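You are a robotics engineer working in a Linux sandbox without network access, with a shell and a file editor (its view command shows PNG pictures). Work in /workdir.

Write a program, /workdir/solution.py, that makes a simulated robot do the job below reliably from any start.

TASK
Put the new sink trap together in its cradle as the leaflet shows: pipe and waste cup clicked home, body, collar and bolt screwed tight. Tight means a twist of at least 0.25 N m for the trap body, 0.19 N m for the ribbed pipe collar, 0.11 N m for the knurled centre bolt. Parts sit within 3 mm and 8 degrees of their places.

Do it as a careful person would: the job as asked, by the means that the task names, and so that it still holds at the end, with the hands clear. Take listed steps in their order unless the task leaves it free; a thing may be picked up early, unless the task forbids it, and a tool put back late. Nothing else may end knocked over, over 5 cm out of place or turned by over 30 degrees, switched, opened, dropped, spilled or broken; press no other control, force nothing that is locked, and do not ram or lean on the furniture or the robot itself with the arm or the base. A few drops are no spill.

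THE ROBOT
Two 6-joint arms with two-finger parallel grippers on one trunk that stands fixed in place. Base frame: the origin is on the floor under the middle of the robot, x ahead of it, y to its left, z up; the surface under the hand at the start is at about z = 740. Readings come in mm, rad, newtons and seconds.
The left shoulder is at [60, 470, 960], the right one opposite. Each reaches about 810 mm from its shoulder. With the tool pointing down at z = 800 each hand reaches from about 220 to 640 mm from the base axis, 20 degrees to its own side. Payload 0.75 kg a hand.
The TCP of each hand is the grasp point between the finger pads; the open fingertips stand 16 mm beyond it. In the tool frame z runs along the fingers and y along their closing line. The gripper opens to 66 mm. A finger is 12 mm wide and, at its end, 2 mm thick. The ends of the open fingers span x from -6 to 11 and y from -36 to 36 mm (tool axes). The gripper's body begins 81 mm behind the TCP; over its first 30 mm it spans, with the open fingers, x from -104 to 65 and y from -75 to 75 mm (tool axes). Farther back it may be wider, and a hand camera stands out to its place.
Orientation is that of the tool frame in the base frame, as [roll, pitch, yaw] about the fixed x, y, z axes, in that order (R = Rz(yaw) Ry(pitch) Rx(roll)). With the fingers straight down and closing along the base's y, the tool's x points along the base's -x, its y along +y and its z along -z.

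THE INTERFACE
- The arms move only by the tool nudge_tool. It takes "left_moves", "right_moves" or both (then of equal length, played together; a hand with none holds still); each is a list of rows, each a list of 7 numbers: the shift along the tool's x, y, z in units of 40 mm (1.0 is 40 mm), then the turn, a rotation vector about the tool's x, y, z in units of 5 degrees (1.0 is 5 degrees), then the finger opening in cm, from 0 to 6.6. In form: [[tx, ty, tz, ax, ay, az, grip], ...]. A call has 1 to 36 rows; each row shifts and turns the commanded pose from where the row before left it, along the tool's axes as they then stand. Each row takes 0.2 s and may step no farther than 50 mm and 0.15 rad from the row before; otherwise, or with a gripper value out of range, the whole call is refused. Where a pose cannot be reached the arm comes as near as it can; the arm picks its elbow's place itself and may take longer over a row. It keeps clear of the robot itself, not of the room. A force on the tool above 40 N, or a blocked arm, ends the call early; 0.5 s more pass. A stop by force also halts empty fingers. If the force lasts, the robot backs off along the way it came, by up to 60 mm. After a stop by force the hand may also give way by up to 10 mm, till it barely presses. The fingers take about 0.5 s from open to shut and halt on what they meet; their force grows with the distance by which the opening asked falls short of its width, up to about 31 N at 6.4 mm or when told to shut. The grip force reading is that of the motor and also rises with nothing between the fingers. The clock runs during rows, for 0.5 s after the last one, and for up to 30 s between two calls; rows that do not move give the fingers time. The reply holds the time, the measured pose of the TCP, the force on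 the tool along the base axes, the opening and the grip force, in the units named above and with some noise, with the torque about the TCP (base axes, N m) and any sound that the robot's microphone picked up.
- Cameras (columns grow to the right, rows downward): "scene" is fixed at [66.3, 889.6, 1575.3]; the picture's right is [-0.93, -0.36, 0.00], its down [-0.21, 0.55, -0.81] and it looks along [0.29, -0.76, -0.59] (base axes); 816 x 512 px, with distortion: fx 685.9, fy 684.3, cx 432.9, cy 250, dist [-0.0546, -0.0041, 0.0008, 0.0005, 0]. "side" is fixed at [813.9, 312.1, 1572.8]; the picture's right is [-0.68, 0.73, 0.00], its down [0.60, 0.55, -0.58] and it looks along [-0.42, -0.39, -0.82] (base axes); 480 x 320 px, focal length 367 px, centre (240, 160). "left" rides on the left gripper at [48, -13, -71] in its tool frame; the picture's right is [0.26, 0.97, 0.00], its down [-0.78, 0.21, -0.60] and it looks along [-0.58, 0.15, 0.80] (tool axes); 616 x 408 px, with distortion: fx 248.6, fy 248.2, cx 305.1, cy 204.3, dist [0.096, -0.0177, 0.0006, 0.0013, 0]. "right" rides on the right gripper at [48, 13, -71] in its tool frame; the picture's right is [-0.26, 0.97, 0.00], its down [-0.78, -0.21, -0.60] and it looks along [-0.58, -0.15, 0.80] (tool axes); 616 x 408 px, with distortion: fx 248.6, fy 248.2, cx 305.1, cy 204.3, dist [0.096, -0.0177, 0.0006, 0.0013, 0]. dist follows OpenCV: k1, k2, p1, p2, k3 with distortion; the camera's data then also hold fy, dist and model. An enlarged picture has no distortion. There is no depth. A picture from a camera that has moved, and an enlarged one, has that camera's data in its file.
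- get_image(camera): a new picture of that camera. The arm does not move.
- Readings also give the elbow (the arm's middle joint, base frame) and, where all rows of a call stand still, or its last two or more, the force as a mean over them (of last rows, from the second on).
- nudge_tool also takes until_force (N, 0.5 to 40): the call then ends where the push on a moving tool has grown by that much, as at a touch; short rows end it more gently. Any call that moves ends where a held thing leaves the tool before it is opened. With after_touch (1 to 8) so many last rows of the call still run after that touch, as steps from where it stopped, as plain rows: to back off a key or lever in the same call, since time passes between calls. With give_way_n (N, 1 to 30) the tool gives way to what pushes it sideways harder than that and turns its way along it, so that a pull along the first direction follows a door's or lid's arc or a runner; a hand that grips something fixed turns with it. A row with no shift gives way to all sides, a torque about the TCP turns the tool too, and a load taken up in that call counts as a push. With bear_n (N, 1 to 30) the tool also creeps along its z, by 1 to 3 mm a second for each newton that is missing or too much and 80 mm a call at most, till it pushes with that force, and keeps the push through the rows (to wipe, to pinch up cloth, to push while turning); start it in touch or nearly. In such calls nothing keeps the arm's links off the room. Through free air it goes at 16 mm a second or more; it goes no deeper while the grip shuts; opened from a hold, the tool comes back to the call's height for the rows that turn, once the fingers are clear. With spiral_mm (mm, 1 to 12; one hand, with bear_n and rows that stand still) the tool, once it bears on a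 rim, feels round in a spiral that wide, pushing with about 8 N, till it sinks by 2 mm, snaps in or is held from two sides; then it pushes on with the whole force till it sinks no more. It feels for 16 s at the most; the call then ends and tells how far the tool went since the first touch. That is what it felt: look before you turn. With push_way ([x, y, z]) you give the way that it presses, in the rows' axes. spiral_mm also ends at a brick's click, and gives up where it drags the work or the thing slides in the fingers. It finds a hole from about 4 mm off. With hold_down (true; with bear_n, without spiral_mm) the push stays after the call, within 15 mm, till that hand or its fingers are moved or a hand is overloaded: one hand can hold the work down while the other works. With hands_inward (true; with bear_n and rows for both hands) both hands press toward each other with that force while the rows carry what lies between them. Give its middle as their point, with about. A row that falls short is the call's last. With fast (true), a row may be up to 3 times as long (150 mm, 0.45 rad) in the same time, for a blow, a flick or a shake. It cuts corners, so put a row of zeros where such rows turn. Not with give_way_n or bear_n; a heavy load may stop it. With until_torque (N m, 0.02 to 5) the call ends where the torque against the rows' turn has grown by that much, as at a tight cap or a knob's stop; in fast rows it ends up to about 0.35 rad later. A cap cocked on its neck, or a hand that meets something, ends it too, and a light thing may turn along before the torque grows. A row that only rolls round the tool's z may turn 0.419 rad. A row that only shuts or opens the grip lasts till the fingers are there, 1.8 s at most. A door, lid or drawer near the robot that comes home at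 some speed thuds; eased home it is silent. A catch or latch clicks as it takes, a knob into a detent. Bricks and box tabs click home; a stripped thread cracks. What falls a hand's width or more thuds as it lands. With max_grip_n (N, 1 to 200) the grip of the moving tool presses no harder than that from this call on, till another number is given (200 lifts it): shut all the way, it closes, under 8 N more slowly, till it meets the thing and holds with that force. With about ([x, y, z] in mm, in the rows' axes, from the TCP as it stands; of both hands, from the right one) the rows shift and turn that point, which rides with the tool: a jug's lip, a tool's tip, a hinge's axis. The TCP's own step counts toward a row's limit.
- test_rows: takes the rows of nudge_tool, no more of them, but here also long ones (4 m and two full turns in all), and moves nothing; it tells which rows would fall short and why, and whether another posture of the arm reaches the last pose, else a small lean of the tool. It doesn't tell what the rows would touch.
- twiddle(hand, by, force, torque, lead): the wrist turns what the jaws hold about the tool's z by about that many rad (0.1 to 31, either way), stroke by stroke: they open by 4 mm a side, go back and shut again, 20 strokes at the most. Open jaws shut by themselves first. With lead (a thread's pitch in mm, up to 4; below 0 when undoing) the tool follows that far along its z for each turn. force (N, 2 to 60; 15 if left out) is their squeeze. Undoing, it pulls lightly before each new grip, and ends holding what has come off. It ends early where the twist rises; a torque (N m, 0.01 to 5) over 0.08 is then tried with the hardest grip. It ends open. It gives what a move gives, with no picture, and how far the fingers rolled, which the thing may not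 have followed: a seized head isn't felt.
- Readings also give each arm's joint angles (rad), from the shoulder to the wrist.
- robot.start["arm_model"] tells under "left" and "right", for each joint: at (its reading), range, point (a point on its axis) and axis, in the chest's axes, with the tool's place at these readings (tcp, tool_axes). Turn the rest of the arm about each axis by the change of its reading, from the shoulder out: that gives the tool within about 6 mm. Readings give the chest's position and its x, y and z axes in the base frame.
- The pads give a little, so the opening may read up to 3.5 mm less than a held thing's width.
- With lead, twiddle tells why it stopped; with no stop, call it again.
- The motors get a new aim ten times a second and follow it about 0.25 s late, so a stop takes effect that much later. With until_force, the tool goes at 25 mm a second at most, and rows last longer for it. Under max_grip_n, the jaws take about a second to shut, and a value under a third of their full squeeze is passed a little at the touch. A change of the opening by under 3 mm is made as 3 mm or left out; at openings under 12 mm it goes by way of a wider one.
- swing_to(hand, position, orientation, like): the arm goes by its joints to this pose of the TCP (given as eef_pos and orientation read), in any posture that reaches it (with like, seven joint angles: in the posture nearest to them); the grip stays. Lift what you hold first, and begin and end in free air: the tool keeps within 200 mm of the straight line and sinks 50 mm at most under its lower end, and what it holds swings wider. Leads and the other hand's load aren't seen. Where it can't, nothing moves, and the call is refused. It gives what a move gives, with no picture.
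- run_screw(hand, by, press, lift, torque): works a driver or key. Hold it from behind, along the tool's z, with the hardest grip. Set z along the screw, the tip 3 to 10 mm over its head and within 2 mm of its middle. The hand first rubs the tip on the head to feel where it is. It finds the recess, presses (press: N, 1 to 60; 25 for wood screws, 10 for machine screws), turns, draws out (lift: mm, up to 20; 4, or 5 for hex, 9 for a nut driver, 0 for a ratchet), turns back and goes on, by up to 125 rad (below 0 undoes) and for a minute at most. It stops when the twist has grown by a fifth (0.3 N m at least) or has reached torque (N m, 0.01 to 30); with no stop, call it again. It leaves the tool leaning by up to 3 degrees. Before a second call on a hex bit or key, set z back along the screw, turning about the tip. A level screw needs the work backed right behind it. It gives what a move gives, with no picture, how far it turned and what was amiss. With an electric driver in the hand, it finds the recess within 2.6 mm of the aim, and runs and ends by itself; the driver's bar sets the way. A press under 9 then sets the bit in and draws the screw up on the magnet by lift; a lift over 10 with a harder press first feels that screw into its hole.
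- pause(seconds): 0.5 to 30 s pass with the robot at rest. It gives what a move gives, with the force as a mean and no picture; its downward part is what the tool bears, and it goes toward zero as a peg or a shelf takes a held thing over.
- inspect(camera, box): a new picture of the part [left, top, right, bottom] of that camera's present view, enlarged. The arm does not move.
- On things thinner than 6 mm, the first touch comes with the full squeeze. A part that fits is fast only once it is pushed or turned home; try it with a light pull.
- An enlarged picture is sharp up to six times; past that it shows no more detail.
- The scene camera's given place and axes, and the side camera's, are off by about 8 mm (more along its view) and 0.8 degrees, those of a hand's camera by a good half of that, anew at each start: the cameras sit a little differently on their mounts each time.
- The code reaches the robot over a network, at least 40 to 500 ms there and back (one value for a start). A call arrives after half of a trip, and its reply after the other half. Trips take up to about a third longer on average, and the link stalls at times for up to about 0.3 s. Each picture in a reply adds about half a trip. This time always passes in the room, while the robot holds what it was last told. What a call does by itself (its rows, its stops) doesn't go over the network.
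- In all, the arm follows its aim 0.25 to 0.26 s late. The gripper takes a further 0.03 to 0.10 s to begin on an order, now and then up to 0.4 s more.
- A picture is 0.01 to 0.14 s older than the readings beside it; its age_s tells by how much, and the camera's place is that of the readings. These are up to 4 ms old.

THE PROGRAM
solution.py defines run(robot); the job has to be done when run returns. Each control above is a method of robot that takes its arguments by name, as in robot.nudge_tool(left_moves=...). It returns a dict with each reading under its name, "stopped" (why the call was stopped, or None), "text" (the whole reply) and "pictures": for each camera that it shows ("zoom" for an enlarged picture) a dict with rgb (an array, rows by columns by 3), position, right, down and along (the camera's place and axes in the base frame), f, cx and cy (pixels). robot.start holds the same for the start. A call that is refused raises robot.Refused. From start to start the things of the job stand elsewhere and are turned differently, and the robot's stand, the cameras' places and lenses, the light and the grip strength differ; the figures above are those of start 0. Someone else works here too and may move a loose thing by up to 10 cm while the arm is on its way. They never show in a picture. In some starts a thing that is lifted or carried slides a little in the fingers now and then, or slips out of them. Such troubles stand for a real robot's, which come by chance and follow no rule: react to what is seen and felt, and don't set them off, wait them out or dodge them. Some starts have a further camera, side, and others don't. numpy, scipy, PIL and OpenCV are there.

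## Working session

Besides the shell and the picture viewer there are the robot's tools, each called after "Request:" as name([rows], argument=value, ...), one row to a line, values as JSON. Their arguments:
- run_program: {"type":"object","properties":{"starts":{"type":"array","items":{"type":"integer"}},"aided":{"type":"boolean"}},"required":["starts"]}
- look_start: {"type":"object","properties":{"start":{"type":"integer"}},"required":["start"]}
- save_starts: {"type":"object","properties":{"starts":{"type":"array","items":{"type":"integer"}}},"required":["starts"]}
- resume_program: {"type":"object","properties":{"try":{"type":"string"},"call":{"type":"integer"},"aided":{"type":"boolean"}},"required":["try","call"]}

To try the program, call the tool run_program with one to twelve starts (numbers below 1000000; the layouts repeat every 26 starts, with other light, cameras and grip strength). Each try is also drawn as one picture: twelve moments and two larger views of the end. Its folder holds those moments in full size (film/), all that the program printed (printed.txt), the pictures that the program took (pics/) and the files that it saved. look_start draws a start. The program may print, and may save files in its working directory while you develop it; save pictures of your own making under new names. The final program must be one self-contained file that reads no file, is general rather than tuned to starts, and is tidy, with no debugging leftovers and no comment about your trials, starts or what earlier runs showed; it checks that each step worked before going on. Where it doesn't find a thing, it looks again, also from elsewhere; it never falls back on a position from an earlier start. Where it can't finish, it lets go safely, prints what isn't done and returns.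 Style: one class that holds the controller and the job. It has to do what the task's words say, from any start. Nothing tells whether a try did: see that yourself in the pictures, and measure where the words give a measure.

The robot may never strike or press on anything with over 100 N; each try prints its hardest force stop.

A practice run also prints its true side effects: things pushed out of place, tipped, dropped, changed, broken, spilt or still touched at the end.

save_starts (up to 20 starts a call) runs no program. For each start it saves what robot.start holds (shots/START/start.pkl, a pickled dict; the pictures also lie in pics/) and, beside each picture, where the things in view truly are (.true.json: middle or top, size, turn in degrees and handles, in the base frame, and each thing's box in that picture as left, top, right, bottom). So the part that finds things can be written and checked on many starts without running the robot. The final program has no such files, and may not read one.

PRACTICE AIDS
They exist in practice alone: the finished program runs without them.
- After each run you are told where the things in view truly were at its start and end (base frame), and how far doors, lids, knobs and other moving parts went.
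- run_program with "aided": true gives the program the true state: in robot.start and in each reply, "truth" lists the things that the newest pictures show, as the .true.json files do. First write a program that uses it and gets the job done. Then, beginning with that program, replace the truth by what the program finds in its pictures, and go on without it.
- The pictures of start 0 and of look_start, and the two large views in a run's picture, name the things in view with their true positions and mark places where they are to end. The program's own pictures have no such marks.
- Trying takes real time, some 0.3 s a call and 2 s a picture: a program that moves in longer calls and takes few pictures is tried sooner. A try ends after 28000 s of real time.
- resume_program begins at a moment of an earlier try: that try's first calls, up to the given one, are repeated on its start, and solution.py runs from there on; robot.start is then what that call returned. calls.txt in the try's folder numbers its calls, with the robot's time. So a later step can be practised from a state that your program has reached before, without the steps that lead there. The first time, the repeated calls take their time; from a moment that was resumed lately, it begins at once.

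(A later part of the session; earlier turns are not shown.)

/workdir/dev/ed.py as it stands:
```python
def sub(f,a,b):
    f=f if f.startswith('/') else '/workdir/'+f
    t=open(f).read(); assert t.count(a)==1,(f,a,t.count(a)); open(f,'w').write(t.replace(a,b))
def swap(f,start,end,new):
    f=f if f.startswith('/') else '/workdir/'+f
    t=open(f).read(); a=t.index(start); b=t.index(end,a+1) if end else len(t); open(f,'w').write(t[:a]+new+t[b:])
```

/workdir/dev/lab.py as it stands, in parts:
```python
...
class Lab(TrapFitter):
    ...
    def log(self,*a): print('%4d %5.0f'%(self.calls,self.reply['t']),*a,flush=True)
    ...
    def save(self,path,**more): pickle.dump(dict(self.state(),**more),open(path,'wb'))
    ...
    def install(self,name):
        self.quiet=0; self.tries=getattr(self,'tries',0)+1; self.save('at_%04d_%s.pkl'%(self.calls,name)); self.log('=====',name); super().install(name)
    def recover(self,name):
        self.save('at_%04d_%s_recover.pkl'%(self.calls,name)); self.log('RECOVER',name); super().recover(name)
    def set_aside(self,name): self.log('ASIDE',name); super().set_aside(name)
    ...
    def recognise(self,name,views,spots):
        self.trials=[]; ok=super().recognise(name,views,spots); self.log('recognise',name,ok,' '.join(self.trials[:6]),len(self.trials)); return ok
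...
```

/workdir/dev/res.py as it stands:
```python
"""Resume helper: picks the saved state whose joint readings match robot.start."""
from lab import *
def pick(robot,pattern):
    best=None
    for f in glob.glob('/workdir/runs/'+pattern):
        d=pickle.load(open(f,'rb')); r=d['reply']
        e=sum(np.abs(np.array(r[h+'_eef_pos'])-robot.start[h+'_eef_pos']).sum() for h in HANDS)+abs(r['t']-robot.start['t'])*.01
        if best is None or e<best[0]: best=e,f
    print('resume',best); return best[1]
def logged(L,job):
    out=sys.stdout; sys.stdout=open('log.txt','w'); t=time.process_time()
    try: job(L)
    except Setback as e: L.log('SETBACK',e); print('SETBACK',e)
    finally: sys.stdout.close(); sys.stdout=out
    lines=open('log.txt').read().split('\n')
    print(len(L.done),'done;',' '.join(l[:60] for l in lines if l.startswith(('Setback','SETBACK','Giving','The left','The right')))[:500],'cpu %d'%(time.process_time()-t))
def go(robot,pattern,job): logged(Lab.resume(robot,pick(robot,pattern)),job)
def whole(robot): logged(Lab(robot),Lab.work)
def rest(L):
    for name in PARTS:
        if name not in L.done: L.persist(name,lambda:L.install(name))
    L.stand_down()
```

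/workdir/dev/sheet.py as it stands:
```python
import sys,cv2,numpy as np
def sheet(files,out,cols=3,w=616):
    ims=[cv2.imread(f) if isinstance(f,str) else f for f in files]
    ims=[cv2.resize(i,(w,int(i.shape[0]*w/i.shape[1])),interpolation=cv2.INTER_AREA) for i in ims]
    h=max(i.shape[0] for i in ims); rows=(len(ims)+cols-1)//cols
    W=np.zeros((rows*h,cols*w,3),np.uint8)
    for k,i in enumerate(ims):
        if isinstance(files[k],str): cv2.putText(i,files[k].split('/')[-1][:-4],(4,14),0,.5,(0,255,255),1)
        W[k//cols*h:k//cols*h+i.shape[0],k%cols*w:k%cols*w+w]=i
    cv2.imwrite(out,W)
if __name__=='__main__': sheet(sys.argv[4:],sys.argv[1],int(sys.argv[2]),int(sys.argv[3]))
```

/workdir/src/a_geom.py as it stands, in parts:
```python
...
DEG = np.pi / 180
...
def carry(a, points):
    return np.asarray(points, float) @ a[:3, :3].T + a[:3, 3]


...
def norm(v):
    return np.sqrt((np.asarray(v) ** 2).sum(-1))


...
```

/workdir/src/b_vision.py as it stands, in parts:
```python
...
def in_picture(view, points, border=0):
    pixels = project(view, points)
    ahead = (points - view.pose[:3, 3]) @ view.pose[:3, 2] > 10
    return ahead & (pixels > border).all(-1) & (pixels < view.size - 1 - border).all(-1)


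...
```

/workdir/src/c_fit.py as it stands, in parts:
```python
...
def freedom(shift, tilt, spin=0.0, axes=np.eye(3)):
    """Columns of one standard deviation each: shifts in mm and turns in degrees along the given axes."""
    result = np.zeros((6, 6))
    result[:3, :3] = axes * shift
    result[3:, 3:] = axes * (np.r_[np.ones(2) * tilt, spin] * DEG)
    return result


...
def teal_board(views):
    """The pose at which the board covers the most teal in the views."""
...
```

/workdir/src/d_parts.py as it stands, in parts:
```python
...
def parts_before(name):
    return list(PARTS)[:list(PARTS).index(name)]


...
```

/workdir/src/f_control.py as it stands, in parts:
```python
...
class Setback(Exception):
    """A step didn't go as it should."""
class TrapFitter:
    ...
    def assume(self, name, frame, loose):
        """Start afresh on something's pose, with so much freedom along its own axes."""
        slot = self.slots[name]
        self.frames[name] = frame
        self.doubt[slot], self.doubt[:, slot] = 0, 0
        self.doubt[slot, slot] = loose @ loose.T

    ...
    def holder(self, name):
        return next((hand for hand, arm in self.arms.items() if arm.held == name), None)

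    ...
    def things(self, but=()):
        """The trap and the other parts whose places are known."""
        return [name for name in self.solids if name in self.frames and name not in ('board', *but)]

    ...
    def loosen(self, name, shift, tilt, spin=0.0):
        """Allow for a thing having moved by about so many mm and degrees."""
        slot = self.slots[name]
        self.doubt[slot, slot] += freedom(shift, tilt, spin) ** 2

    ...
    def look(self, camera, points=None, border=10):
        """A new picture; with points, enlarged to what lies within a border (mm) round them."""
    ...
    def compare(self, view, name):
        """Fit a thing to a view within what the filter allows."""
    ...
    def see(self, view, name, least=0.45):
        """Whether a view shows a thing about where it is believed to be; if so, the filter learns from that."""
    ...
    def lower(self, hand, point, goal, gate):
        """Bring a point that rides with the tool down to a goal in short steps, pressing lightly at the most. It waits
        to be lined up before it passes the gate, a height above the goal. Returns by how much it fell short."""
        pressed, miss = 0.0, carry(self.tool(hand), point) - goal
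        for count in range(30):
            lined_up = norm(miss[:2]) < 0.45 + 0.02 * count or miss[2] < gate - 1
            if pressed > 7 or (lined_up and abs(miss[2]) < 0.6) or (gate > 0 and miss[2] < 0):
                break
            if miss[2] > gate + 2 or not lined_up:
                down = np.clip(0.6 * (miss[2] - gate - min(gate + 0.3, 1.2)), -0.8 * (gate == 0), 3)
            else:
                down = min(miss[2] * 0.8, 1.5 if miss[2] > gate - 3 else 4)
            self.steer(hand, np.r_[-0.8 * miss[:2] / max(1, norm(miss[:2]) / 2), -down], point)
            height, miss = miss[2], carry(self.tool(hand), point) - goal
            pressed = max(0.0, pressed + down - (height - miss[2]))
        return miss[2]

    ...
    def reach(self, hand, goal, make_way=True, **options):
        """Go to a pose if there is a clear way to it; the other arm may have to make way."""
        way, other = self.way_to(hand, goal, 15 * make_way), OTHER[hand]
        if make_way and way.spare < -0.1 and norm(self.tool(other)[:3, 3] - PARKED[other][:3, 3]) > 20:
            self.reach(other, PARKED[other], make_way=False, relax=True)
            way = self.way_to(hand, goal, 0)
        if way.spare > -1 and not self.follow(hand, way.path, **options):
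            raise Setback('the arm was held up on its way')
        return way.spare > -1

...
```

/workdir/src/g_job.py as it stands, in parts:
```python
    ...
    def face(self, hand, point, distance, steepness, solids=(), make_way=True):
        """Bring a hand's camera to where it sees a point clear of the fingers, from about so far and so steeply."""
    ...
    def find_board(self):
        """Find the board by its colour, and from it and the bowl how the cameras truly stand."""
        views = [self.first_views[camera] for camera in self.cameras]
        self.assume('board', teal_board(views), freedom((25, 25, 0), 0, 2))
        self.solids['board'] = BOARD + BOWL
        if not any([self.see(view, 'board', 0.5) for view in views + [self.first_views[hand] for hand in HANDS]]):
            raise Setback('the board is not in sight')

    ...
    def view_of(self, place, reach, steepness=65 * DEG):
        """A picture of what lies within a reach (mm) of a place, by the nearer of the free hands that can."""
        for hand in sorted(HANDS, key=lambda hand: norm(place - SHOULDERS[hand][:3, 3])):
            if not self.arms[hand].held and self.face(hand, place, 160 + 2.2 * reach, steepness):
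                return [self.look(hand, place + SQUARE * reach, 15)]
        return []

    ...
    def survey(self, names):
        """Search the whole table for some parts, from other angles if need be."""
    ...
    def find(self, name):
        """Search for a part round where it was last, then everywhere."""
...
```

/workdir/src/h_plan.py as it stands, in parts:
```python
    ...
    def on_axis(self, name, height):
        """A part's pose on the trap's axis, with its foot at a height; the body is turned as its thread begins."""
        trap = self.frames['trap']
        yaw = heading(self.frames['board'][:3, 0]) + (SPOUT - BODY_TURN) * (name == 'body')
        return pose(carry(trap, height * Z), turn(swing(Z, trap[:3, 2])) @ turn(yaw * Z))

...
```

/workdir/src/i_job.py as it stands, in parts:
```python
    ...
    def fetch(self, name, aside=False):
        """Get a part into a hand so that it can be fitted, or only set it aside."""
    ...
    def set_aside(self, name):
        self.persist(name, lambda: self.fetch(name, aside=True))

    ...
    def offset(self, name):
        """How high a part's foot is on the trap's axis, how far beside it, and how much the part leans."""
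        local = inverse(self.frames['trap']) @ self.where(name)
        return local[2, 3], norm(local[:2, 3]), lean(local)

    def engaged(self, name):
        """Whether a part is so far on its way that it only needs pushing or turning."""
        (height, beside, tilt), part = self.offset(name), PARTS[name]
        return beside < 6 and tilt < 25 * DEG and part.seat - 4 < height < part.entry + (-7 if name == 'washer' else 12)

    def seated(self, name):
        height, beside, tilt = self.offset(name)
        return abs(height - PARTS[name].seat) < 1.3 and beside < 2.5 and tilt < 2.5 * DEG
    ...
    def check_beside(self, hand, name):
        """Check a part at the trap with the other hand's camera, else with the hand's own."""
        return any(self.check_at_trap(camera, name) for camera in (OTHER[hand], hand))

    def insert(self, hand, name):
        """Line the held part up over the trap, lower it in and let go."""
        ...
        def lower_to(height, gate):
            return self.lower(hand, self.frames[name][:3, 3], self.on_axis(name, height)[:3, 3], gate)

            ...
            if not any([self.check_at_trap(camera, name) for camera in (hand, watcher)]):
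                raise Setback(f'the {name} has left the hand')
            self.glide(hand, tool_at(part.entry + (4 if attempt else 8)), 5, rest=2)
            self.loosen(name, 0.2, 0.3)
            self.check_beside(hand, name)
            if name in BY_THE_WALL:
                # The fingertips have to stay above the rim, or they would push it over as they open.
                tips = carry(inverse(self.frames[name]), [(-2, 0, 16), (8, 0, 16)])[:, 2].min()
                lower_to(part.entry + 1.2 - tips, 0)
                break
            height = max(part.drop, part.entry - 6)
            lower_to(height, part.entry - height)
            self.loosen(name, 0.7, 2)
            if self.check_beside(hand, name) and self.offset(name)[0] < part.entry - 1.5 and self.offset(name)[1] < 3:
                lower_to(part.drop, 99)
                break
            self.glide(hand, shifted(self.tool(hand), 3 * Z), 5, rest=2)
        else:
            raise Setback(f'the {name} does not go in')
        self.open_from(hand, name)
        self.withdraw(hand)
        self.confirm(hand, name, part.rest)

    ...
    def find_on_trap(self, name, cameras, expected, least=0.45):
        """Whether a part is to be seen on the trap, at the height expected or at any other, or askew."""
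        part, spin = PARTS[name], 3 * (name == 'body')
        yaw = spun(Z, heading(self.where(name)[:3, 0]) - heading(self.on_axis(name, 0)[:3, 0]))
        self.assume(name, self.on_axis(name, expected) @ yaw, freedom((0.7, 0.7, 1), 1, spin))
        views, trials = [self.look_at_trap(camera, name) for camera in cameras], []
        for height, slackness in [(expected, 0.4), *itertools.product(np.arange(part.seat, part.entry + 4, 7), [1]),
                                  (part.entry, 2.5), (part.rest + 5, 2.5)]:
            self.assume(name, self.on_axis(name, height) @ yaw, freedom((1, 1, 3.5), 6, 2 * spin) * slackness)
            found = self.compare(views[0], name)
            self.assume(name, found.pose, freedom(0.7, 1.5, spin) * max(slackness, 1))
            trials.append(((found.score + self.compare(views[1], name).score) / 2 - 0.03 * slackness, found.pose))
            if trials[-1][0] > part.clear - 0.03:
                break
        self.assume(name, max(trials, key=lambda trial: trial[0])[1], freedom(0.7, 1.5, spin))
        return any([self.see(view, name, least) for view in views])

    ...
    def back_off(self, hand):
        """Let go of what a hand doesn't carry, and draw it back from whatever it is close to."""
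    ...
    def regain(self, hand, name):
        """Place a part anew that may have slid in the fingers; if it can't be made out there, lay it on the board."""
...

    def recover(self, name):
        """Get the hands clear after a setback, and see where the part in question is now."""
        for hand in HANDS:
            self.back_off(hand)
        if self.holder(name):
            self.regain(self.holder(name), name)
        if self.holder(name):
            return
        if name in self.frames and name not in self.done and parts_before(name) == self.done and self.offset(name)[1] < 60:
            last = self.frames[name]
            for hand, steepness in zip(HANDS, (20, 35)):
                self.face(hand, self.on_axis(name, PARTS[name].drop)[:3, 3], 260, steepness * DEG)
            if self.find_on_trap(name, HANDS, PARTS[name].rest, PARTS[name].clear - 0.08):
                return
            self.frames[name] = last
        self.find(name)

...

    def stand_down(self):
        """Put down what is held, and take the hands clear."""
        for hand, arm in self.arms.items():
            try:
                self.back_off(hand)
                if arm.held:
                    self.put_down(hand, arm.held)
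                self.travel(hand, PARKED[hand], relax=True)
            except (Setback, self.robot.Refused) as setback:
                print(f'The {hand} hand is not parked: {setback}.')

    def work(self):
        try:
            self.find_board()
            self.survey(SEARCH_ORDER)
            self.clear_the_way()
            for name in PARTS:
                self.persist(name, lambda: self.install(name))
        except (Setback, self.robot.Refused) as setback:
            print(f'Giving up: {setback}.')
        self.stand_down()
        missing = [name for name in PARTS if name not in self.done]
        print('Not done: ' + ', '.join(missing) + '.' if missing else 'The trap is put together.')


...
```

```bash
cd /workdir && for s in 130 131 133 135; do echo == $s; sed -n '/===== washer/,/join washer/p' runs/068_start$s/log.txt | cut -c1-150 | grep -v "see trap"|grep -v "settle" | tail -n +5; done
```

```text
== 130
 325   657   shut left washer gap 3.3 gf 3 F [-1.4, 0.1, 0.3] Tz -0.02 tcp [  8.7 176.   30.1]
 327   658   see washer left 0.86 n117 st3.3 at [ 11.2 156.4  41.4] tilt [-0.2  3.1]  #130
 331   677   see washer left 0.85 n119 st0.3 at [ -1.5   0.8 192.7] tilt [-0.1 -0.8]  #132
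 332   677   see washer right 0.91 n121 st1.8 at [ -1.7   1.1 193. ] tilt [-0.1 -0.9]  #134
 334   681   see washer right 0.93 n138 st5.5 at [ -0.5  -1.3 177.1] tilt [-0.1 -0.1]  #136
 339   687   lower gate 0.0: 0.2/10.0 0.2/7.4 0.1/2.2 0.1/2.2 0.4/0.7 -> 0.4/-0.6 F [0.6, -1.2, 0.9] gap 3.3
 339   687   open left washer at [ -0.8  -1.  166.5] gap 3.3 gf 3 F [0.6, -1.2, 0.9] Tz -0.04 tcp [ 10.   12.9 187.4]
 344   692   see washer right 0.88 n106 st0.1 at [ -1.6  -1.2 124.2] tilt [ 0. -0.]  #139
 344   692   MISS washer left 0.77 n20 st0.5 at [ -1.6  -1.2 124.2] tilt [ 0. -0.]  #140
 344   692 join washer [124.19   0.75   0.  ]
== 131
 266   457   shut left washer gap 3.2 gf 4 F [-0.3, -0.4, 1.9] Tz 0.00 tcp [ 12.  141.4  29.7]
 268   459   see washer left 0.75 n98 st3.6 at [ 13.5 159.5  40.4] tilt [-0.7 -0.7]  #116
 271   466   see washer left 0.79 n98 st0.1 at [ -2.3  -1.3 190.5] tilt [-0.2 -0.5]  #118
 272   466   see washer right 0.89 n89 st1.6 at [ -2.7  -1.  191. ] tilt [ 0.1 -0.5]  #120
 274   468   see washer right 0.91 n95 st0.3 at [ -0.9   0.4 176.1] tilt [ 0.  -0.4]  #122
 281   475   lower gate 0.0: 1.2/8.8 1.0/8.0 0.8/5.5 0.0/2.5 0.1/2.2 0.1/2.1 0.2/2.1 -> 0.4/2.5 F [-4.7, 4.4, -1.1] gap 3.5
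 281   475   open left washer at [ -0.8  -1.2 169.8] gap 3.5 gf 4 F [-4.7, 4.4, -1.1] Tz -0.01 tcp [-15.2 -11.9 190.5]
 286   480   see washer right 0.86 n158 st19.4 at [ -0.1  -1.3 163.5] tilt [ -1.3 -29.7]  #125
 286   480   see washer left 0.87 n131 st5.7 at [ -0.7  -2.3 163.8] tilt [ -1.2 -29.7]  #126
Setback: the washer is not on its way to its seat.
 286   480 RECOVER washer
 290   490   see washer left 0.84 n97 st0.0 at [ -1.1  -2.6 164. ] tilt [ -1.1 -30.2]  #129
 290   490   see washer right 0.89 n146 st0.6 at [ -1.2  -2.5 164.2] tilt [ -1.1 -30.1]  #130
 290   490 ===== washer
 290   490 plan washer (False,) {} right 3.6 t40
 292   496   see washer right 0.84 n136 st0.2 at [ -1.2  -2.  164.3] tilt [ -1.  -29.8]  #131
 294   499   see washer right 0.85 n128 st1.6 at [ -1.3  -1.9 164.4] tilt [ -1.  -29.8]  #132
 297   503   shut right washer gap 2.9 gf 4 F [-0.8, -2.1, 0.3] Tz -0.02 tcp [ -2.5   3.2 193.6]
 299   505   see washer right 0.86 n116 st1.6 at [  0.1  -1.5 192.6] tilt [ -1.4 -30.3]  #133
 302   513   see washer right 0.91 n117 st0.1 at [ -0.9   0.8 193.9] tilt [-0.1 -0.4]  #135
 303   513   see washer left 0.91 n92 st1.1 at [ -1.2   0.6 194.2] tilt [-0.2 -0.4]  #137
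 305   515   see washer left 0.94 n98 st0.9 at [ -1.4   0.3 179.8] tilt [-0.3  0.1]  #139
 312   522   lower gate 0.0: 0.6/14.5 0.3/12.0 0.6/10.8 0.9/8.9 0.5/5.8 1.0/0.5 0.7/0.7 -> 0.5/0.6 F [-0.9, 0.4, 1.6] gap 2.9
 312   522   open right washer at [ -1.6  -0.1 165.9] gap 2.9 gf 4 F [-0.9, 0.4, 1.6] Tz 0.01 tcp [-17.7   9.  187.8]
 317   526   see washer left 0.88 n98 st0.0 at [ -1.6  -0.2 124. ] tilt [ 0.1 -0.2]  #142
 317   526   see washer right 0.78 n80 st0.9 at [ -1.6  -0.4 124. ] tilt [-0.2  0. ]  #143
 317   526 join washer [124.24   0.73   0.  ]
== 133
 280   500   shut left washer gap 3.4 gf 4 F [-4.4, 3.3, 1.7] Tz -0.08 tcp [ 10.  140.6  29.6]
 282   502   see washer left 0.80 n99 st3.1 at [ 11.6 160.9  36.8] tilt [-0.1 -2.1]  #118
 285   511   see washer left 0.84 n96 st0.1 at [ -4.4  -0.8 194. ] tilt [-0.1  0.5]  #120
 286   511   see washer right 0.89 n90 st1.2 at [ -4.7  -0.5 194.2] tilt [0.  0.3]  #122
 288   514   see washer right 0.95 n99 st2.4 at [  2.6   0.5 179.1] tilt [-0.1 -0.2]  #124
 294   520   lower gate 0.0: 2.7/11.8 2.0/11.1 1.3/9.2 0.8/4.8 0.6/1.4 0.7/0.4 -> 0.4/0.2 F [-0.3, -1.9, 2.3] gap 3.5
 294   520   open left washer at [ -0.1   0.2 167.5] gap 3.5 gf 4 F [-0.3, -1.9, 2.3] Tz 0.01 tcp [-15.7  -8.7 188.1]
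 299   525   see washer right 0.72 n105 st0.0 at [  0.1  -0.5 124.2] tilt [-0.8 -0.2]  #127
 299   525   see washer left 0.65 n66 st3.9 at [  0.5   0.1 124.1] tilt [-0.9 -0.2]  #128
 299   525 join washer [123.99   0.78   0.01]
== 135
 398   805   shut left washer gap 3.2 gf 3 F [-0.4, 1.5, 1.3] Tz 0.05 tcp [  8.1 141.3  30.8]
 400   807   see washer left 0.79 n98 st0.7 at [ 10.8 159.7  39.1] tilt [-0.5 -0.7]  #163
 404   824   see washer left 0.81 n100 st0.1 at [ -1.7  -1.1 193.3] tilt [-0.3 -0.3]  #165
 405   824   see washer right 0.82 n96 st2.5 at [ -1.8  -0.9 193.7] tilt [-0.2 -0.4]  #167
 407   828   see washer right 0.91 n102 st2.8 at [ -2.1  -1.4 176.7] tilt [ 0.  -0.1]  #169
 412   835   lower gate 0.0: 1.4/9.9 0.5/6.9 1.1/2.7 2.6/4.3 3.2/4.4 -> 3.0/3.7 F [2.6, -2.7, -0.4] gap 3.4
 412   835   open left washer at [  2.3  -1.9 170.5] gap 3.4 gf 3 F [2.6, -2.7, -0.4] Tz -0.02 tcp [-13.  -11.6 191.5]
 417   841   see washer right 0.68 n104 st10.1 at [ -0.9  -2.  164.9] tilt [26.9 -3.2]  #172
 417   841   see washer left 0.79 n122 st4.1 at [  0.1  -1.5 164.5] tilt [27.2 -3. ]  #173
Setback: the washer is not on its way to its seat.
 417   841 RECOVER washer
 421   853   see washer left 0.83 n118 st0.0 at [  0.3  -1.3 164.3] tilt [27.  -2.7]  #176
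 421   853   see washer right 0.79 n122 st0.7 at [  0.4  -1.5 164.2] tilt [27.1 -2.8]  #177
 421   853 ===== washer
 421   853 plan washer (False,) {} right 4.1 t50
 423   860   see washer right 0.83 n127 st0.1 at [ -0.2  -1.7 164.5] tilt [27.3 -2.8]  #178
 425   863   see washer right 0.81 n118 st3.2 at [ -0.1  -1.8 164.4] tilt [27.3 -2.9]  #179
 429   870   shut right washer gap 3.2 gf 4 F [-2.8, -3.8, 3.8] Tz -0.02 tcp [ -7.4   3.6 189.8]
 431   872   see washer right 0.82 n111 st3.0 at [ -2.7  -3.4 194.2] tilt [26.  -3.7]  #180
 435   889   see washer right 0.86 n109 st0.4 at [ -1.5   1.  193.4] tilt [ 0.2 -1.7]  #182
 436   889   see washer left 0.91 n86 st4.9 at [ -0.7   1.  193.4] tilt [ 0.1 -1.7]  #184
 438   894   see washer left 0.90 n80 st0.5 at [  0.5  -2.1 176.2] tilt [-0.6  0.1]  #186
 446   904   lower gate 0.0: 2.3/9.4 0.8/6.8 0.2/5.7 0.7/4.7 1.0/3.2 0.7/-0.7 0.6/-1.0 0.4/-0.8 -> 0.6/-0.5 F [-2.8, -3.3, -1.2] gap 3.2
 446   904   open right washer at [ -1.6  -1.7 166.3] gap 3.2 gf 3 F [-2.8, -3.3, -1.2] Tz 0.03 tcp [-13.1  13.4 186.3]
 451   910   see washer left 0.81 n87 st0.0 at [ -1.   -1.4 124.7] tilt [-0.3  0.5]  #189
 451   910   MISS washer right 0.89 n18 st0.1 at [ -1.   -1.4 124.7] tilt [-0.3  0.5]  #190
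 451   910 join washer [124.49   0.62   0.01]
```

```bash
cd /workdir && cat src/g_job.py && sed -n '/^def fit(/,$p' src/c_fit.py && sed -n '/^def slack/,/^def /p' src/e_arm.py
```

```text
    # -------- finding things

    def face(self, hand, point, distance, steepness, solids=(), make_way=True):
        """Bring a hand's camera to where it sees a point clear of the fingers, from about so far and so steeply."""
        azimuths, steep, far = np.meshgrid(AZIMUTHS, steepness + np.arange(-20, 21, 10) * DEG, (1, 0.8, 1.25))
        axes = tool_axes(azimuths, np.pi / 2 - steep - (9 if steepness > 30 * DEG else 16) * DEG)
        sight = np.stack([np.cos(azimuths) * np.cos(steep), np.sin(azimuths) * np.cos(steep), -np.sin(steep)], -1)
        tools = shifted(axes, point - distance * far[..., None] * sight - (axes @ self.arms[hand].mount)[..., :3, 3])
        costs = self.awkwardness(hand, tools, OPEN, self.obstacles() + list(solids), least=8) + 10 * np.log(far) ** 2 \
            + 8 * (steep - steepness) ** 2 + wrap(azimuths - heading(point - SHOULDERS[hand][:3, 3])) ** 2
        self.arms[hand].opening = OPEN
        return any(self.reach(hand, tools.reshape(-1, 4, 4)[k], make_way, relax=True)
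                   for k in np.argsort(costs, None)[:40:10] if np.isfinite(costs.flat[k]))

    def find_board(self):
        """Find the board by its colour, and from it and the bowl how the cameras truly stand."""
        views = [self.first_views[camera] for camera in self.cameras]
        self.assume('board', teal_board(views), freedom((25, 25, 0), 0, 2))
        self.solids['board'] = BOARD + BOWL
        if not any([self.see(view, 'board', 0.5) for view in views + [self.first_views[hand] for hand in HANDS]]):
            raise Setback('the board is not in sight')

    def find_bowl(self, views):
        self.solids['board'] = BOARD
        self.assume('trap', self.frames['board'], freedom((1.5, 1.5, 0.1), 0.2))
        board, trap = self.slots['board'], self.slots['trap']
        self.doubt[trap] += self.doubt[board]
        self.doubt[:, trap] += self.doubt[:, board]
        if not any([self.see(view, 'trap') for view in views if in_picture(view, self.frames['trap'][:3, 3], 40)]):
            raise Setback('the bowl is not in its cradle')

    def view_of(self, place, reach, steepness=65 * DEG):
        """A picture of what lies within a reach (mm) of a place, by the nearer of the free hands that can."""
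        for hand in sorted(HANDS, key=lambda hand: norm(place - SHOULDERS[hand][:3, 3])):
            if not self.arms[hand].held and self.face(hand, place, 160 + 2.2 * reach, steepness):
                return [self.look(hand, place + SQUARE * reach, 15)]
        return []

    def overview(self, steepness):
        """Pictures that show the board and the table round it, piece by piece."""
        views = []
        for side in (1, -1):
            for x, y in ((-215, 110), (-70, 110), (75, 110), (75, 320), (-70, 320), (-215, 320)):
                for view in self.view_of(carry(self.frames['board'], (x, y * side, 20)), 110, steepness - 0.001 * x):
                    self.see(self.look(view.camera) if x == -70 else view, 'board')
                    views.append(view)
        return views

    def level_at(self, name, place):
        """The height of what a part would stand on at a place."""
        local = carry(inverse(self.frames['board']), place)[:2]
        if name in RAILS and norm(local - RAILS[name][:2]) < 12:
            return BOARD_Z + RAIL_HEIGHT
        return BOARD_Z if ((local > BOARD_LOW[:2]) & (local < BOARD_HIGH[:2])).all() else TABLE_Z

    def try_out(self, name, at, views):
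        """Fit a part to the first view from a rough pose, standing level if that suits as well, and rate it in all."""
        spin = 10 * (name == 'body')
        if spin:
            rated = [scan(SHAPES[name], view, at @ spun(Z, AZIMUTHS[::2]), 5) for view in views]
            at = rated[0][np.argmax(np.sum([[score for score, *_ in row] for row in rated if row], 0))][1]
        self.assume(name, at, freedom(4, 12, spin))
        found, loose = self.compare(views[0], name), freedom(1.5, 3, spin / 2)
        if lean(found.pose) < 35 * DEG:
            middle = carry(found.pose, SHAPES[name][0].middle)
            level = self.level_at(name, middle)
            foot = ground(views[0], project(views[0], middle), level + SHAPES[name][0].middle[2])[0]
            standing = freedom((2, 2, 0.1), 0.1, spin / 2)
            self.assume(name, pose((*foot[:2], level), turn(heading(found.pose[:3, 0]) * Z)), standing)
            upright = self.compare(views[0], name)
            if upright.score > found.score - 0.05:
                found, loose = upright, standing
        self.assume(name, found.pose, loose)
        fits = [found] + [self.compare(view, name) for view in views[1:]]
        counts = np.array([fit_.seen for fit_ in fits])
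        score = counts @ [fit_.score for fit_ in fits] / max(counts.sum(), 0.8)
        if abs(self.corners(name)[:, 2].min() - BOARD_Z) > 18:
            score = 0
        del self.frames[name]
        return Record(score=score, pose=found.pose, loose=loose, views=views)

    def make_out(self, name, views, spots):
        """The trial that suits the views best, of a part in any attitude at any free place near some spots."""
        self.frames.pop(name, None)
        solid, trials = SHAPES[name][0], [Record(score=0.0)]
        taken = [piece for other in self.things() for piece in placed(self.solids[other], self.where(other))]
        middles = [carry(piece.at, piece.middle) for piece in taken]

        def likeliest(finds, count):
            chosen = []
            for _, at, view in sorted(finds, key=lambda find: -find[0]):
                middle = carry(at, solid.middle)
                sight = np.c_[middle + np.outer((-15, 0, 15), unit(view.pose[:3, 3] - middle)), np.zeros(3)]
                if len(chosen) < count and clearance(sight, taken).min() > 9 and \
                        all(norm(middle - other) > 25 for other in middles) and \
                        all(norm(middle - other[0]) > 40 for other in chosen):
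                    chosen.append((middle, at, view))
            return chosen

        def sure(middle, at, view):
            further = [other for other in views if other is not view and in_picture(other, middle, 40)]
            further.sort(key=lambda other: unit(middle - other.pose[:3, 3]) @ unit(middle - view.pose[:3, 3]))
            trials.append(self.try_out(name, at, [view] + further[:2]))
            return trials[-1].score > PARTS[name].clear

        places = likeliest([find for view in views for find in scan(
            [solid], view, pose(spots[in_picture(self.orient(view), spots, -150)]), 45)], 7)
        if not any(sure(*place) for place in places[:3]):
            for tilts, (_, at, view) in itertools.product(((10, 40), (65, 105), (150, 180)), places):
                if any(sure(*place) for place in likeliest(
                        scan([solid], view, shifted(attitudes(solid, *tilts), at[:3, 3]), 20 + 0.3 * tilts[0]), 1)):
                    break
        return max(trials, key=lambda trial: trial.score)

    def recognise(self, name, views, spots):
        """Whether the views show a part near one of the spots; a doubtful find gets a closer look."""
        trial = self.make_out(name, views, spots)
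        if 0.4 < trial.score < PARTS[name].clear:
            middle = carry(trial.pose, SHAPES[name][0].middle)
            closer = [view for steepness in (65, 40) for view in self.view_of(middle, 55, steepness * DEG)]
            trial = self.make_out(name, closer, np.array([[*middle[:2], BOARD_Z]]))
        if trial.score < PARTS[name].clear - 0.14:
            return False
        if name in REVERSIBLE and lean(trial.pose) > 90 * DEG:
            trial.pose = trial.pose @ turned(np.eye(4), np.pi * X, SHAPES[name][0].middle)
        self.assume(name, trial.pose, trial.loose)
        for view in trial.views:
            self.see(view, name)
        return True

    def survey(self, names):
        """Search the whole table for some parts, from other angles if need be."""
        spots = np.stack(np.meshgrid(np.arange(-240, 160, 90), np.arange(-450, 451, 90), 0), -1).reshape(-1, 3)
        for steepness in (62, 48, 72):
            views = self.overview(steepness * DEG)
            if 'trap' not in self.frames:
                self.find_bowl(views)
            names = [name for name in names if not self.recognise(name, views, carry(self.frames['board'], spots))]
            if not names:
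                return

    def find(self, name):
        """Search for a part round where it was last, then everywhere."""
        if name in self.frames:
            place = np.r_[self.frames.pop(name)[:2, 3], BOARD_Z]
            spots = place + np.stack(np.meshgrid(*[(-90, 0, 90)] * 2, 0), -1).reshape(-1, 3)
            self.recognise(name, self.view_of(place, 130), spots)
        if name not in self.frames:
            self.survey([name])
def fit(solids, at, views, loose, centre=(0, 0, 0), others=()):
    """The pose near a guess at which the solids' outline best suits the views."""
    about = carry(at, centre)
    starts = [np.zeros(6)] + search(solids, at, views[0], loose, about, others)
    rough = [refine(solids, at, views, loose, about, others, start, (0.9, 0.5)) for start in starts]
    best = max(rough, key=lambda r: r.score - 0.004 * r.strain)
    return refine(solids, at, views, loose, about, others, best.change, (0.5, 0.3, 0.2))


def attitudes(solid, low, high):
    """Poses in which a lathe rests over the origin, tilted toward all sides by between so many degrees."""
    apart = 8 / max(solid.middle[2], 30)
    axes = np.concatenate([spun(Z, np.arange(count) * 2 * np.pi / count) @ spun(Y, tilt)
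                           for tilt in np.arange(low * DEG, high * DEG + 1e-6, apart)
                           for count in [1 + int(2 * np.pi * np.sin(tilt) / apart)]])
    points = outer_points([solid]) - solid.middle
    return pose(-(axes[:, 2, :3] @ points.T).min(1)[:, None] * Z, axes[:, :3, :3]) @ pose(-solid.middle)


def scan(solids, view, poses, reach):
    """For each pose, the level shift within a reach (mm) at which the solids suit a view best: (score, pose, view)."""
    found, steps = [], np.arange(-reach, reach + 1, 2.5)
    grid = np.stack(np.meshgrid(steps, steps, 0), -1).reshape(-1, 3).astype(np.float32)
    for at in poses:
        middle = carry(at, solids[0].middle)
        size = pixel_size(view, middle)
        shifts = grid[in_picture(view, middle + grid, 10 / size)]
        if len(shifts):
            edges = outline(placed(solids, at), view, solids[0].radius / 6 / max(size, 0.6), border=-np.inf)
            flow = motion(view, edges, middle)[..., :3].reshape(-1, 3).astype(np.float32)
            pixels = edges.pixels.astype(np.float32) + (shifts @ flow.T).reshape(len(shifts), -1, 2)
            scores = match(view, edges, pixels, int(np.clip(round(2.2 / size), 1, 8)))
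            found.append((scores.max(), shifted(at, shifts[scores.argmax()]), view))
    return found


def teal_board(views):
    """The pose at which the board covers the most teal in the views."""
    cell, corner = 5.0, np.array([-100, -900])
    xs, ys = np.meshgrid(np.arange(240), np.arange(360))
    places = np.stack([corner[0] + cell * xs, corner[1] + cell * ys, BOARD_Z + 0 * xs], -1)
    votes = np.zeros(xs.shape, np.float32)
    for view in views:
        rgb = sample(view.rgb, project(view, places))
        votes += in_picture(view, places) * (2 * likeness(rgb, TEAL) - likeness(rgb, WHITE) - 0.1)
    best = []
    reach = np.stack([*np.meshgrid(*[np.arange(-90, 91) * cell] * 2), np.zeros((181, 181))], -1)
    for angle in np.arange(-30, 31, 2) * DEG:
        local = carry(spun(Z, -angle), reach)
        covered = ((local >= BOARD_LOW) & (local <= BOARD_HIGH)).all(-1).astype(np.float32)
        sums = cv2.filter2D(votes, -1, covered, borderType=cv2.BORDER_CONSTANT)
        best.append((sums.max(), angle, sums.argmax()))
    _, angle, index = max(best)
    return pose(places.reshape(-1, 3)[index], turn(angle * Z))
def slack(q, sides):
    """How far a joint's aim lies from its angle: the sag under the arm's weight, and the friction that the joint
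    has to overcome toward the side (-1 to 1) to which it is moving."""
    frames = links(q)
    elbow, wrist, tool = (norm(frames[i][..., :2, 3]) * np.sign(np.cos(heading(frames[i][..., :3, 3]) - q[..., 0]))
                          for i in (2, 4, 6))
    load = (7.6 * elbow + 8.3 * wrist + 3.75 * tool) / 1000
    sag, friction = np.zeros_like(q), np.ones_like(q) * (2.7, 8.0, 6.5, 2.5, 2.7, 2.5)
    sag[..., 1], sag[..., 2] = -5.5 - 2.85 * load, -6
    friction[..., 1] += 1.6 * load
    return (sag + friction * sides) / 1000


def tool_axes(azimuth, tilt):
```

```bash
cd /workdir && python dev/sheet.py /tmp/s.jpg 3 500 runs/068_start135/dbg_263.jpg runs/068_start131/dbg_300.jpg runs/068_start130/dbg_116.jpg runs/068_start135/dbg_059.jpg runs/068_start131/dbg_122.jpg runs/068_start131/dbg_125.jpg
```

```text
(no output)
```

View /tmp/s.jpg

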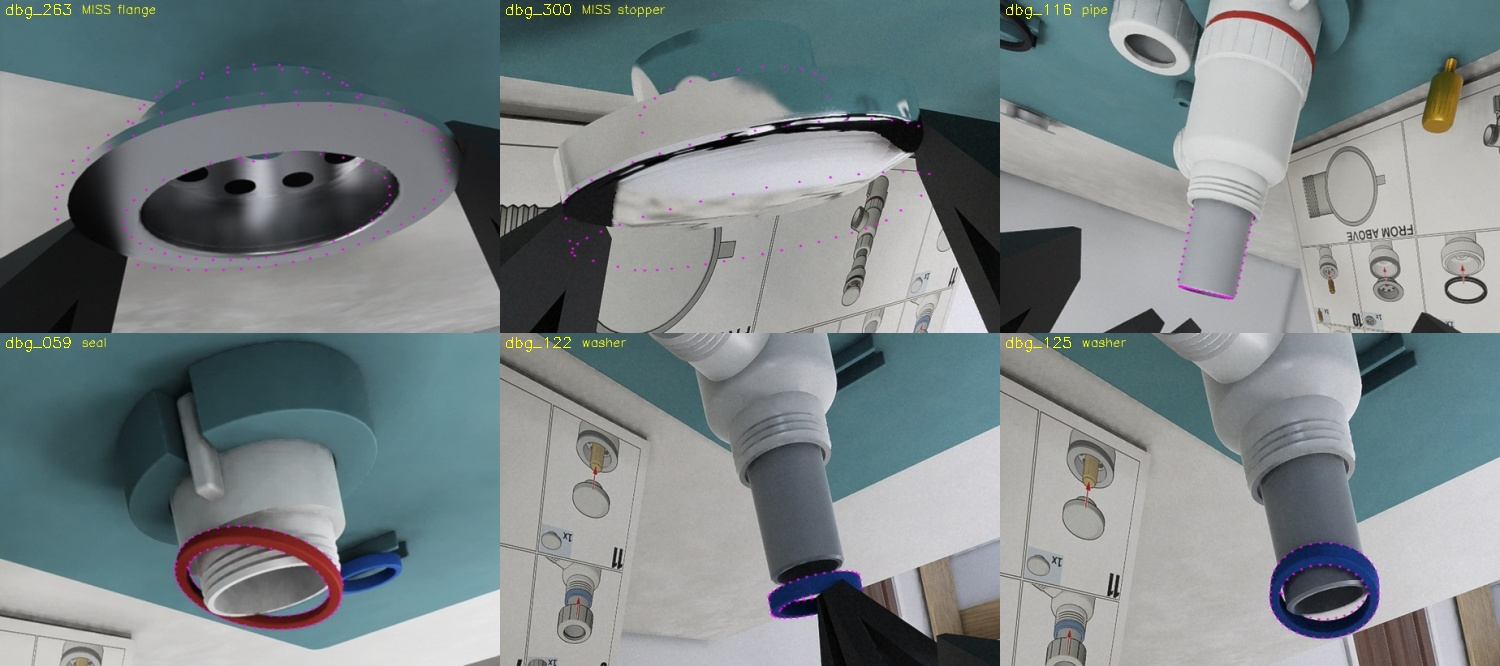

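```bash
cd /workdir && cat > /tmp/e.py <<'E'
import sys; sys.path.insert(0,'dev')
from ed import *
I='src/i_job.py'; F='src/f_control.py'; G='src/g_job.py'
sub(I,"""        (height, beside, tilt), part = self.offset(name), PARTS[name]
        return beside < 6 and tilt < 25 * DEG and part.seat - 4 < height < part.entry + (-7 if name == 'washer' else 12)
""","""        (height, beside, tilt), part = self.offset(name), PARTS[name]
        if name in ('seal', 'washer') and height + SHAPES[name][0].radius * np.sin(tilt) > part.entry:
            return False
        return beside < 6 and tilt < 25 * DEG and part.seat - 4 < height < part.entry + 12
""")
sub(I,"""                lower_to(part.entry + 1.2 - tips, 0)
                break
            height = max(part.drop, part.entry - 6)
            lower_to(height, part.entry - height)
            self.loosen(name, 0.7, 2)
            if self.check_beside(hand, name) and self.offset(name)[0] < part.entry - 1.5 and self.offset(name)[1] < 3:
                lower_to(part.drop, 99)
                break
""","""                if lower_to(part.entry + 1.2 - tips, 0) < 1.3 + 0.5 * attempt:
                    break
            else:
                height = max(part.drop, part.entry - 6)
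                lower_to(height, part.entry - height)
                self.loosen(name, 0.7, 2)
                if self.check_beside(hand, name) and self.offset(name)[0] < part.entry - 1.5 and self.offset(name)[1] < 3:
                    lower_to(part.drop, 99)
                    break
""")
sub(F,"Returns by how much it fell short.","Returns how far off it ended.")
sub(F,"""            pressed = max(0.0, pressed + down - (height - miss[2]))
        return miss[2]""","""            pressed = max(0.0, pressed + down - (height - miss[2]))
        return norm(miss)""")
sub(I,"""            found = self.compare(views[0], name)
            self.assume(name, found.pose, freedom(0.7, 1.5, spin) * max(slackness, 1))
            trials.append(((found.score + self.compare(views[1], name).score) / 2 - 0.03 * slackness, found.pose))
""","""            first = self.compare(views[0], name)
            self.assume(name, first.pose, freedom(0.7, 1.5, spin) * max(slackness, 1))
            second = self.compare(views[1], name)
            best = second if second.score > first.score - 0.1 and second.count > 40 else first
            trials.append(((first.score + second.score) / 2 - 0.03 * slackness, best.pose))
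""")
sub(F,"raise Setback('the arm was held up on its way')","raise Setback('the arm was stopped on its way')")
swap(G,"    def find_board(self):","    def view_of(",'''    def find_board(self):
        """Find the board by its colour, and from it and the bowl how the cameras truly stand."""
        views, further = ([self.first_views[camera] for camera in cameras] for cameras in (self.cameras, HANDS))
        self.solids['board'] = BOARD + BOWL
        for steepness in (65, 50, 75):
            self.assume('board', teal_board(views), freedom((25, 25, 0), 0, 2))
            if any([self.see(view, 'board', 0.5) for view in views + further]):
                self.solids['board'] = BOARD
                return
            further = self.view_of(self.frames['board'][:3, 3], 150, steepness * DEG)
            views = [self.look(camera) for camera in self.cameras]
        raise Setback('the board is not in sight')

    def find_bowl(self, views):
        """Whether the views show the bowl in its cradle."""
        self.assume('trap', self.frames['board'], freedom((1.5, 1.5, 0.1), 0.2))
        board, trap = self.slots['board'], self.slots['trap']
        self.doubt[trap] += self.doubt[board]
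        self.doubt[:, trap] += self.doubt[:, board]
        if not any([self.see(view, 'trap') for view in views if in_picture(view, self.frames['trap'][:3, 3], 40)]):
            del self.frames['trap']
        return 'trap' in self.frames

''')
E
python /tmp/e.py && grep -n "solids\['board'\]" src/*.py && sed -n '/^def lathe/,/^def prism/p' src/b_vision.py src/a_geom.py src/c_fit.py | head -50
```

```text
src/g_job.py:19:        self.solids['board'] = BOARD + BOWL
src/g_job.py:23:                self.solids['board'] = BOARD
def lathe(section, colour, at=np.eye(4)):
    """A solid of revolution. The section runs counter-clockwise through (radius, height, marks);
    'c' marks a crease that shows as an edge, 'x' a face after it whose outline is not to be trusted."""
    corners = np.array([c[:2] for c in section], float)
    marks = [c[2] if len(c) > 2 else '' for c in section]
    sides = np.roll(corners, -1, 0) - corners
    middle = np.array([0, (corners[:, 1].min() + corners[:, 1].max()) / 2])
    return Record(corners=corners, sides=sides, normals=unit(sides[:, ::-1] * (1, -1)), planes=None,
                  crease=np.array(['c' in m for m in marks]), plain=np.array(['x' not in m for m in marks]),
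                  middle=middle[1] * Z, radius=norm(corners - middle).max(), at=at, colour=colour, hides=True)


def prism(bottom, top, colour, skip=(), hides=True):
def lathe_outline(solid, eye, spacing):
    """Points, tangents and outward normals of a lathe's edges, in its own frame, and whether they are contour."""
    away, bearing = np.hypot(*eye[:2]) + 1e-6, heading(eye)
    r, z = solid.corners.T
    after, before = solid.normals, np.roll(solid.normals, 1, 0)
    shown = (r > 0) & (solid.crease | (solid.plain & np.roll(solid.plain, 1)))
    i, share = subdivide((2 * np.pi * r / spacing + 6).astype(int) * shown)
    angle = 2 * np.pi * share
    front = [n[i, 0] * (away * np.cos(angle) - r[i]) + n[i, 1] * (eye[2] - z[i]) > 0 for n in (before, after)]
    contour = (front[0] != front[1]) & (before[:, 0] * after[:, 1] > before[:, 1] * after[:, 0])[i]
    keep = contour | (front[0] & front[1] & solid.crease[i])
    i, angle, contour = i[keep], angle[keep] + bearing, contour[keep]
    c, s, out = np.cos(angle), np.sin(angle), unit(before + after)[i]
    rows = [np.stack([r[i] * c, r[i] * s, z[i], -s, c, 0 * c, out[:, 0] * c, out[:, 0] * s, out[:, 1], contour], 1)]
    cosine = (r - after[:, 1] * (eye[2] - z) / np.maximum(after[:, 0], 0.05)) / away
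    shown = solid.plain & (after[:, 0] > 0.05) & (np.abs(cosine) < 1)
    i, share = subdivide((norm(solid.sides) / spacing + 0.5).astype(int) * shown)
    flat = np.stack([solid.corners[i] + share[:, None] * solid.sides[i], unit(solid.sides)[i], after[i]], 1)
    for side in (1, -1):
        angle = bearing + side * np.arccos(cosine[i])[:, None]
        vectors = np.stack([flat[..., 0] * np.cos(angle), flat[..., 0] * np.sin(angle), flat[..., 1]], -1)
        rows.append(np.c_[vectors.reshape(-1, 9), np.ones(len(i))])
    return np.concatenate(rows)


def blocked(solid, points, eye):
    """Which of the points the solid hides from the eye, all in the solid's frame."""
    rays = eye - points
    with np.errstate(divide='ignore', invalid='ignore'):
        if solid.planes is not None:
            slope = rays @ solid.normals.T
            cut = (solid.planes - points @ solid.normals.T) / slope
            enter = np.where(slope < 0, cut, 0).max(1, initial=0)
            return enter < np.where(slope > 0, cut, 1).min(1, initial=1)
        rise = np.where(np.abs(solid.sides[:, 1]) < 1e-3, 1e-3, solid.sides[:, 1])
        taper, height = solid.sides[:, 0] / rise, points[:, 2:] - solid.corners[:, 1]
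        r, growth = solid.corners[:, 0] + taper * height, taper * rays[:, 2:]
```

```bash
cd /workdir && cat > /tmp/e.py <<'E'
import sys; sys.path.insert(0,'dev')
from ed import *
I='src/i_job.py'; F='src/f_control.py'; G='src/g_job.py'
sub(G,"""                self.solids['board'] = BOARD
                return
""","""                return
""")
sub(G,'''        """Whether the views show the bowl in its cradle."""
''','''        """Whether the views show the bowl in its cradle."""
        self.solids['board'] = BOARD
''')
sub(G,"""            if 'trap' not in self.frames:
                self.find_bowl(views)
            names = [name for name in names if not self.recognise(name, views, carry(self.frames['board'], spots))]
            if not names:
                return
""","""            if 'trap' in self.frames or self.find_bowl(views):
                names = [name for name in names if not self.recognise(name, views, carry(self.frames['board'], spots))]
                if not names:
                    return
        if 'trap' not in self.frames:
            raise Setback('the bowl is not in its cradle')

    def take_stock(self):
        if 'trap' not in self.frames:
            self.find_board()
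        self.survey([name for name in SEARCH_ORDER if name not in self.frames])
""")
swap(I,"    def recover(self, name):","    def stand_down(",'''    def locate(self, name):
        """See where a part is after a setback: in a hand, on the trap or anywhere else. Whether it was found."""
        if self.holder(name):
            self.regain(self.holder(name), name)
        if self.holder(name):
            return True
        if name in self.frames and parts_before(name) == self.done and self.offset(name)[1] < 60:
            last = self.frames[name]
            for hand, steepness in zip(HANDS, (20, 35)):
                self.face(hand, self.on_axis(name, PARTS[name].drop)[:3, 3], 260, steepness * DEG)
            if self.find_on_trap(name, HANDS, PARTS[name].rest, PARTS[name].clear - 0.08):
                return True
            self.frames[name] = last
        self.find(name)
        return name in self.frames

    def persist(self, step, name=None):
        """Take a step, with a part if one is named, and try again from wherever a setback leaves things."""
        for attempt in range(8 if name else 2):
            try:
                if attempt:
                    for hand in HANDS:
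                        self.back_off(hand)
                    if name and not self.locate(name):
                        break
                return step()
            except (Setback, self.robot.Refused) as setback:
                print(f'Setback: {setback}.')
        raise Setback(f'the {name or "board"} could not be dealt with')

''')
sub(I,"self.persist(name, lambda: self.fetch(name, aside=True))","self.persist(lambda: self.fetch(name, aside=True), name)")
sub(I,"""            self.find_board()
            self.survey(SEARCH_ORDER)
""","""            self.persist(self.take_stock)
""")
sub(I,"self.persist(name, lambda: self.install(name))","self.persist(lambda: self.install(name), name)")
sub('dev/res.py',"L.persist(name,lambda:L.install(name))","L.persist(lambda:L.install(name),name)")
sub('dev/lab.py',"""    def recover(self,name):
        self.save('at_%04d_%s_recover.pkl'%(self.calls,name)); self.log('RECOVER',name); super().recover(name)""","""    def locate(self,name):
        self.save('at_%04d_%s_recover.pkl'%(self.calls,name)); self.log('RECOVER',name); return super().locate(name)""")
E
python /tmp/e.py && grep -n "persist\|recover" dev/*.py | grep -v "^dev/lab\|^dev/res" | head; cat dev/common.py | head -20; python -c "
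import sys; sys.path.insert(0,'dev')
from res import *
print('ok')"; grep -rn "Refused" runs/*/printed.txt | head -3
```

```text
import sys,json,glob,pickle,os,time
import numpy as np, cv2
sys.path.insert(0,'/workdir/dev')
from sheet import sheet
def load_src(g):
    text=''.join(open(f).read() for f in sorted(glob.glob('/workdir/src/*.py')))
    path='/tmp/all_src_%d.py'%os.getuid()
    if not os.path.exists(path) or open(path).read()!=text: open(path,'w').write(text)
    exec(compile(text,path,'exec'),g)
load_src(globals())
np.set_printoptions(precision=2,suppress=True,linewidth=160)
def load(png):
    j=json.load(open(png[:-4]+'.json')); j['rgb']=cv2.imread(png)[...,::-1]; v=make_view(j,np.ones(3,np.float32)); v.name=png; return v
def truth(s):
    d={}
    for f in glob.glob(f'/workdir/shots/{s}/pics/*.true.json'):
        for t in json.load(open(f))['things']: d[t['name']]=t
    return d
def draw(v,groups,others=(),scale=1,text='',spacing=4):
    im=cv2.resize(v.rgb[...,::-1].clip(0,255).astype(np.uint8),None,fx=scale,fy=scale,interpolation=cv2.INTER_CUBIC)
ok
runs/006_start0/printed.txt:40:    raise Refused(got["refused"])
runs/006_start0/printed.txt:41:Refused: -1554 is not a number from 0 to 616
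```

```bash
cd /workdir && head -30 src/a_geom.py && cat > dev/logged.py <<'E'
import sys; sys.path.insert(0,'/workdir/dev')
from res import *
def run(robot): whole(robot)
E
cat src/*.py > solution.py && python -m pyflakes solution.py 2>&1 | head; awk 'length>125' solution.py | wc -l
```

```text
import itertools
from types import SimpleNamespace as Record

import cv2
import numpy as np
from scipy.spatial.transform import Rotation

DEG = np.pi / 180
X, Y, Z = np.eye(3)
SQUARE = np.array([(1, 1, 0), (-1, 1, 0), (-1, -1, 0), (1, -1, 0)])


# ---------------------------------------------------------------- poses (4 x 4 matrices, or arrays of them)

def turn(vector):
    """Rotation matrix of a rotation vector."""
    vector = np.asarray(vector, float)
    return Rotation.from_rotvec(vector.reshape(-1, 3)).as_matrix().reshape(vector.shape + (3,))


def turn_vector(matrix):
    return Rotation.from_matrix(matrix[:3, :3]).as_rotvec()


def pose(place=(0, 0, 0), axes=np.eye(3)):
    place = np.asarray(place, float)
    result = np.zeros(np.broadcast_shapes(place.shape[:-1], axes.shape[:-2]) + (4, 4))
    result[..., :3, :3], result[..., :3, 3], result[..., 3, 3] = axes, place, 1
    return result

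python3.13: No module named pyflakes
8
```

Request:
run_program(starts=[134])

```text
start 134: the program ran to its end; ended at 1763 s after 1115 calls; force stops 0; side effects: none; picture: runs/069_start134/film.png
truly, at the start (base frame, mm): red bowl seal middle [350.0, 185.0, 761.0], turned -90.0 degrees; blue pipe washer middle [485.0, 205.0, 762.0], turned -90.0 degrees; black waste gasket middle [345.0, -130.0, 761.0], turned -90.0 degrees; waste flange middle [469.0, -149.0, 757.0], turned 106.0 degrees; domed stopper middle [563.0, -48.0, 761.0], turned -176.0 degrees; trap body middle [369.0, 415.0, 789.0], turned -142.0 degrees; tail pipe middle [572.0, 128.0, 797.0], turned 69.0 degrees; ribbed pipe collar middle [311.0, 295.0, 761.0], turned 163.0 degrees; waste cup middle [423.0, -292.0, 773.0], turned -24.0 degrees; knurled centre bolt middle [570.0, 210.0, 770.0], turned -49.0 degrees; trap bowl middle [475.0, 45.0, 778.0], turned -90.0 degrees; teal trap board middle [430.0, 45.0, 755.0], turned -90.0 degrees
truly, at the end (base frame, mm): red bowl seal middle [476.0, 44.0, 792.0], turned -44.0 degrees; blue pipe washer middle [476.0, 45.0, 877.0], turned -105.0 degrees; black waste gasket middle [475.0, 45.0, 948.0], turned -167.0 degrees; waste flange middle [474.0, 45.0, 945.0], turned 56.0 degrees; domed stopper middle [475.0, 45.0, 966.0], turned 170.0 degrees; trap body middle [476.0, 31.0, 834.0], turned -89.0 degrees; tail pipe middle [475.0, 45.0, 872.0], turned 32.0 degrees; ribbed pipe collar middle [475.0, 45.0, 874.0], turned 100.0 degrees; waste cup middle [475.0, 45.0, 925.0], turned 36.0 degrees; knurled centre bolt middle [475.0, 45.0, 947.0], turned -118.0 degrees
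Setback: the collar is not where it was.
Setback: the flange is not in its place.
The trap is put together.
```

```bash
cd /workdir && cp dev/logged.py solution.py
```

```text
(no output)
```

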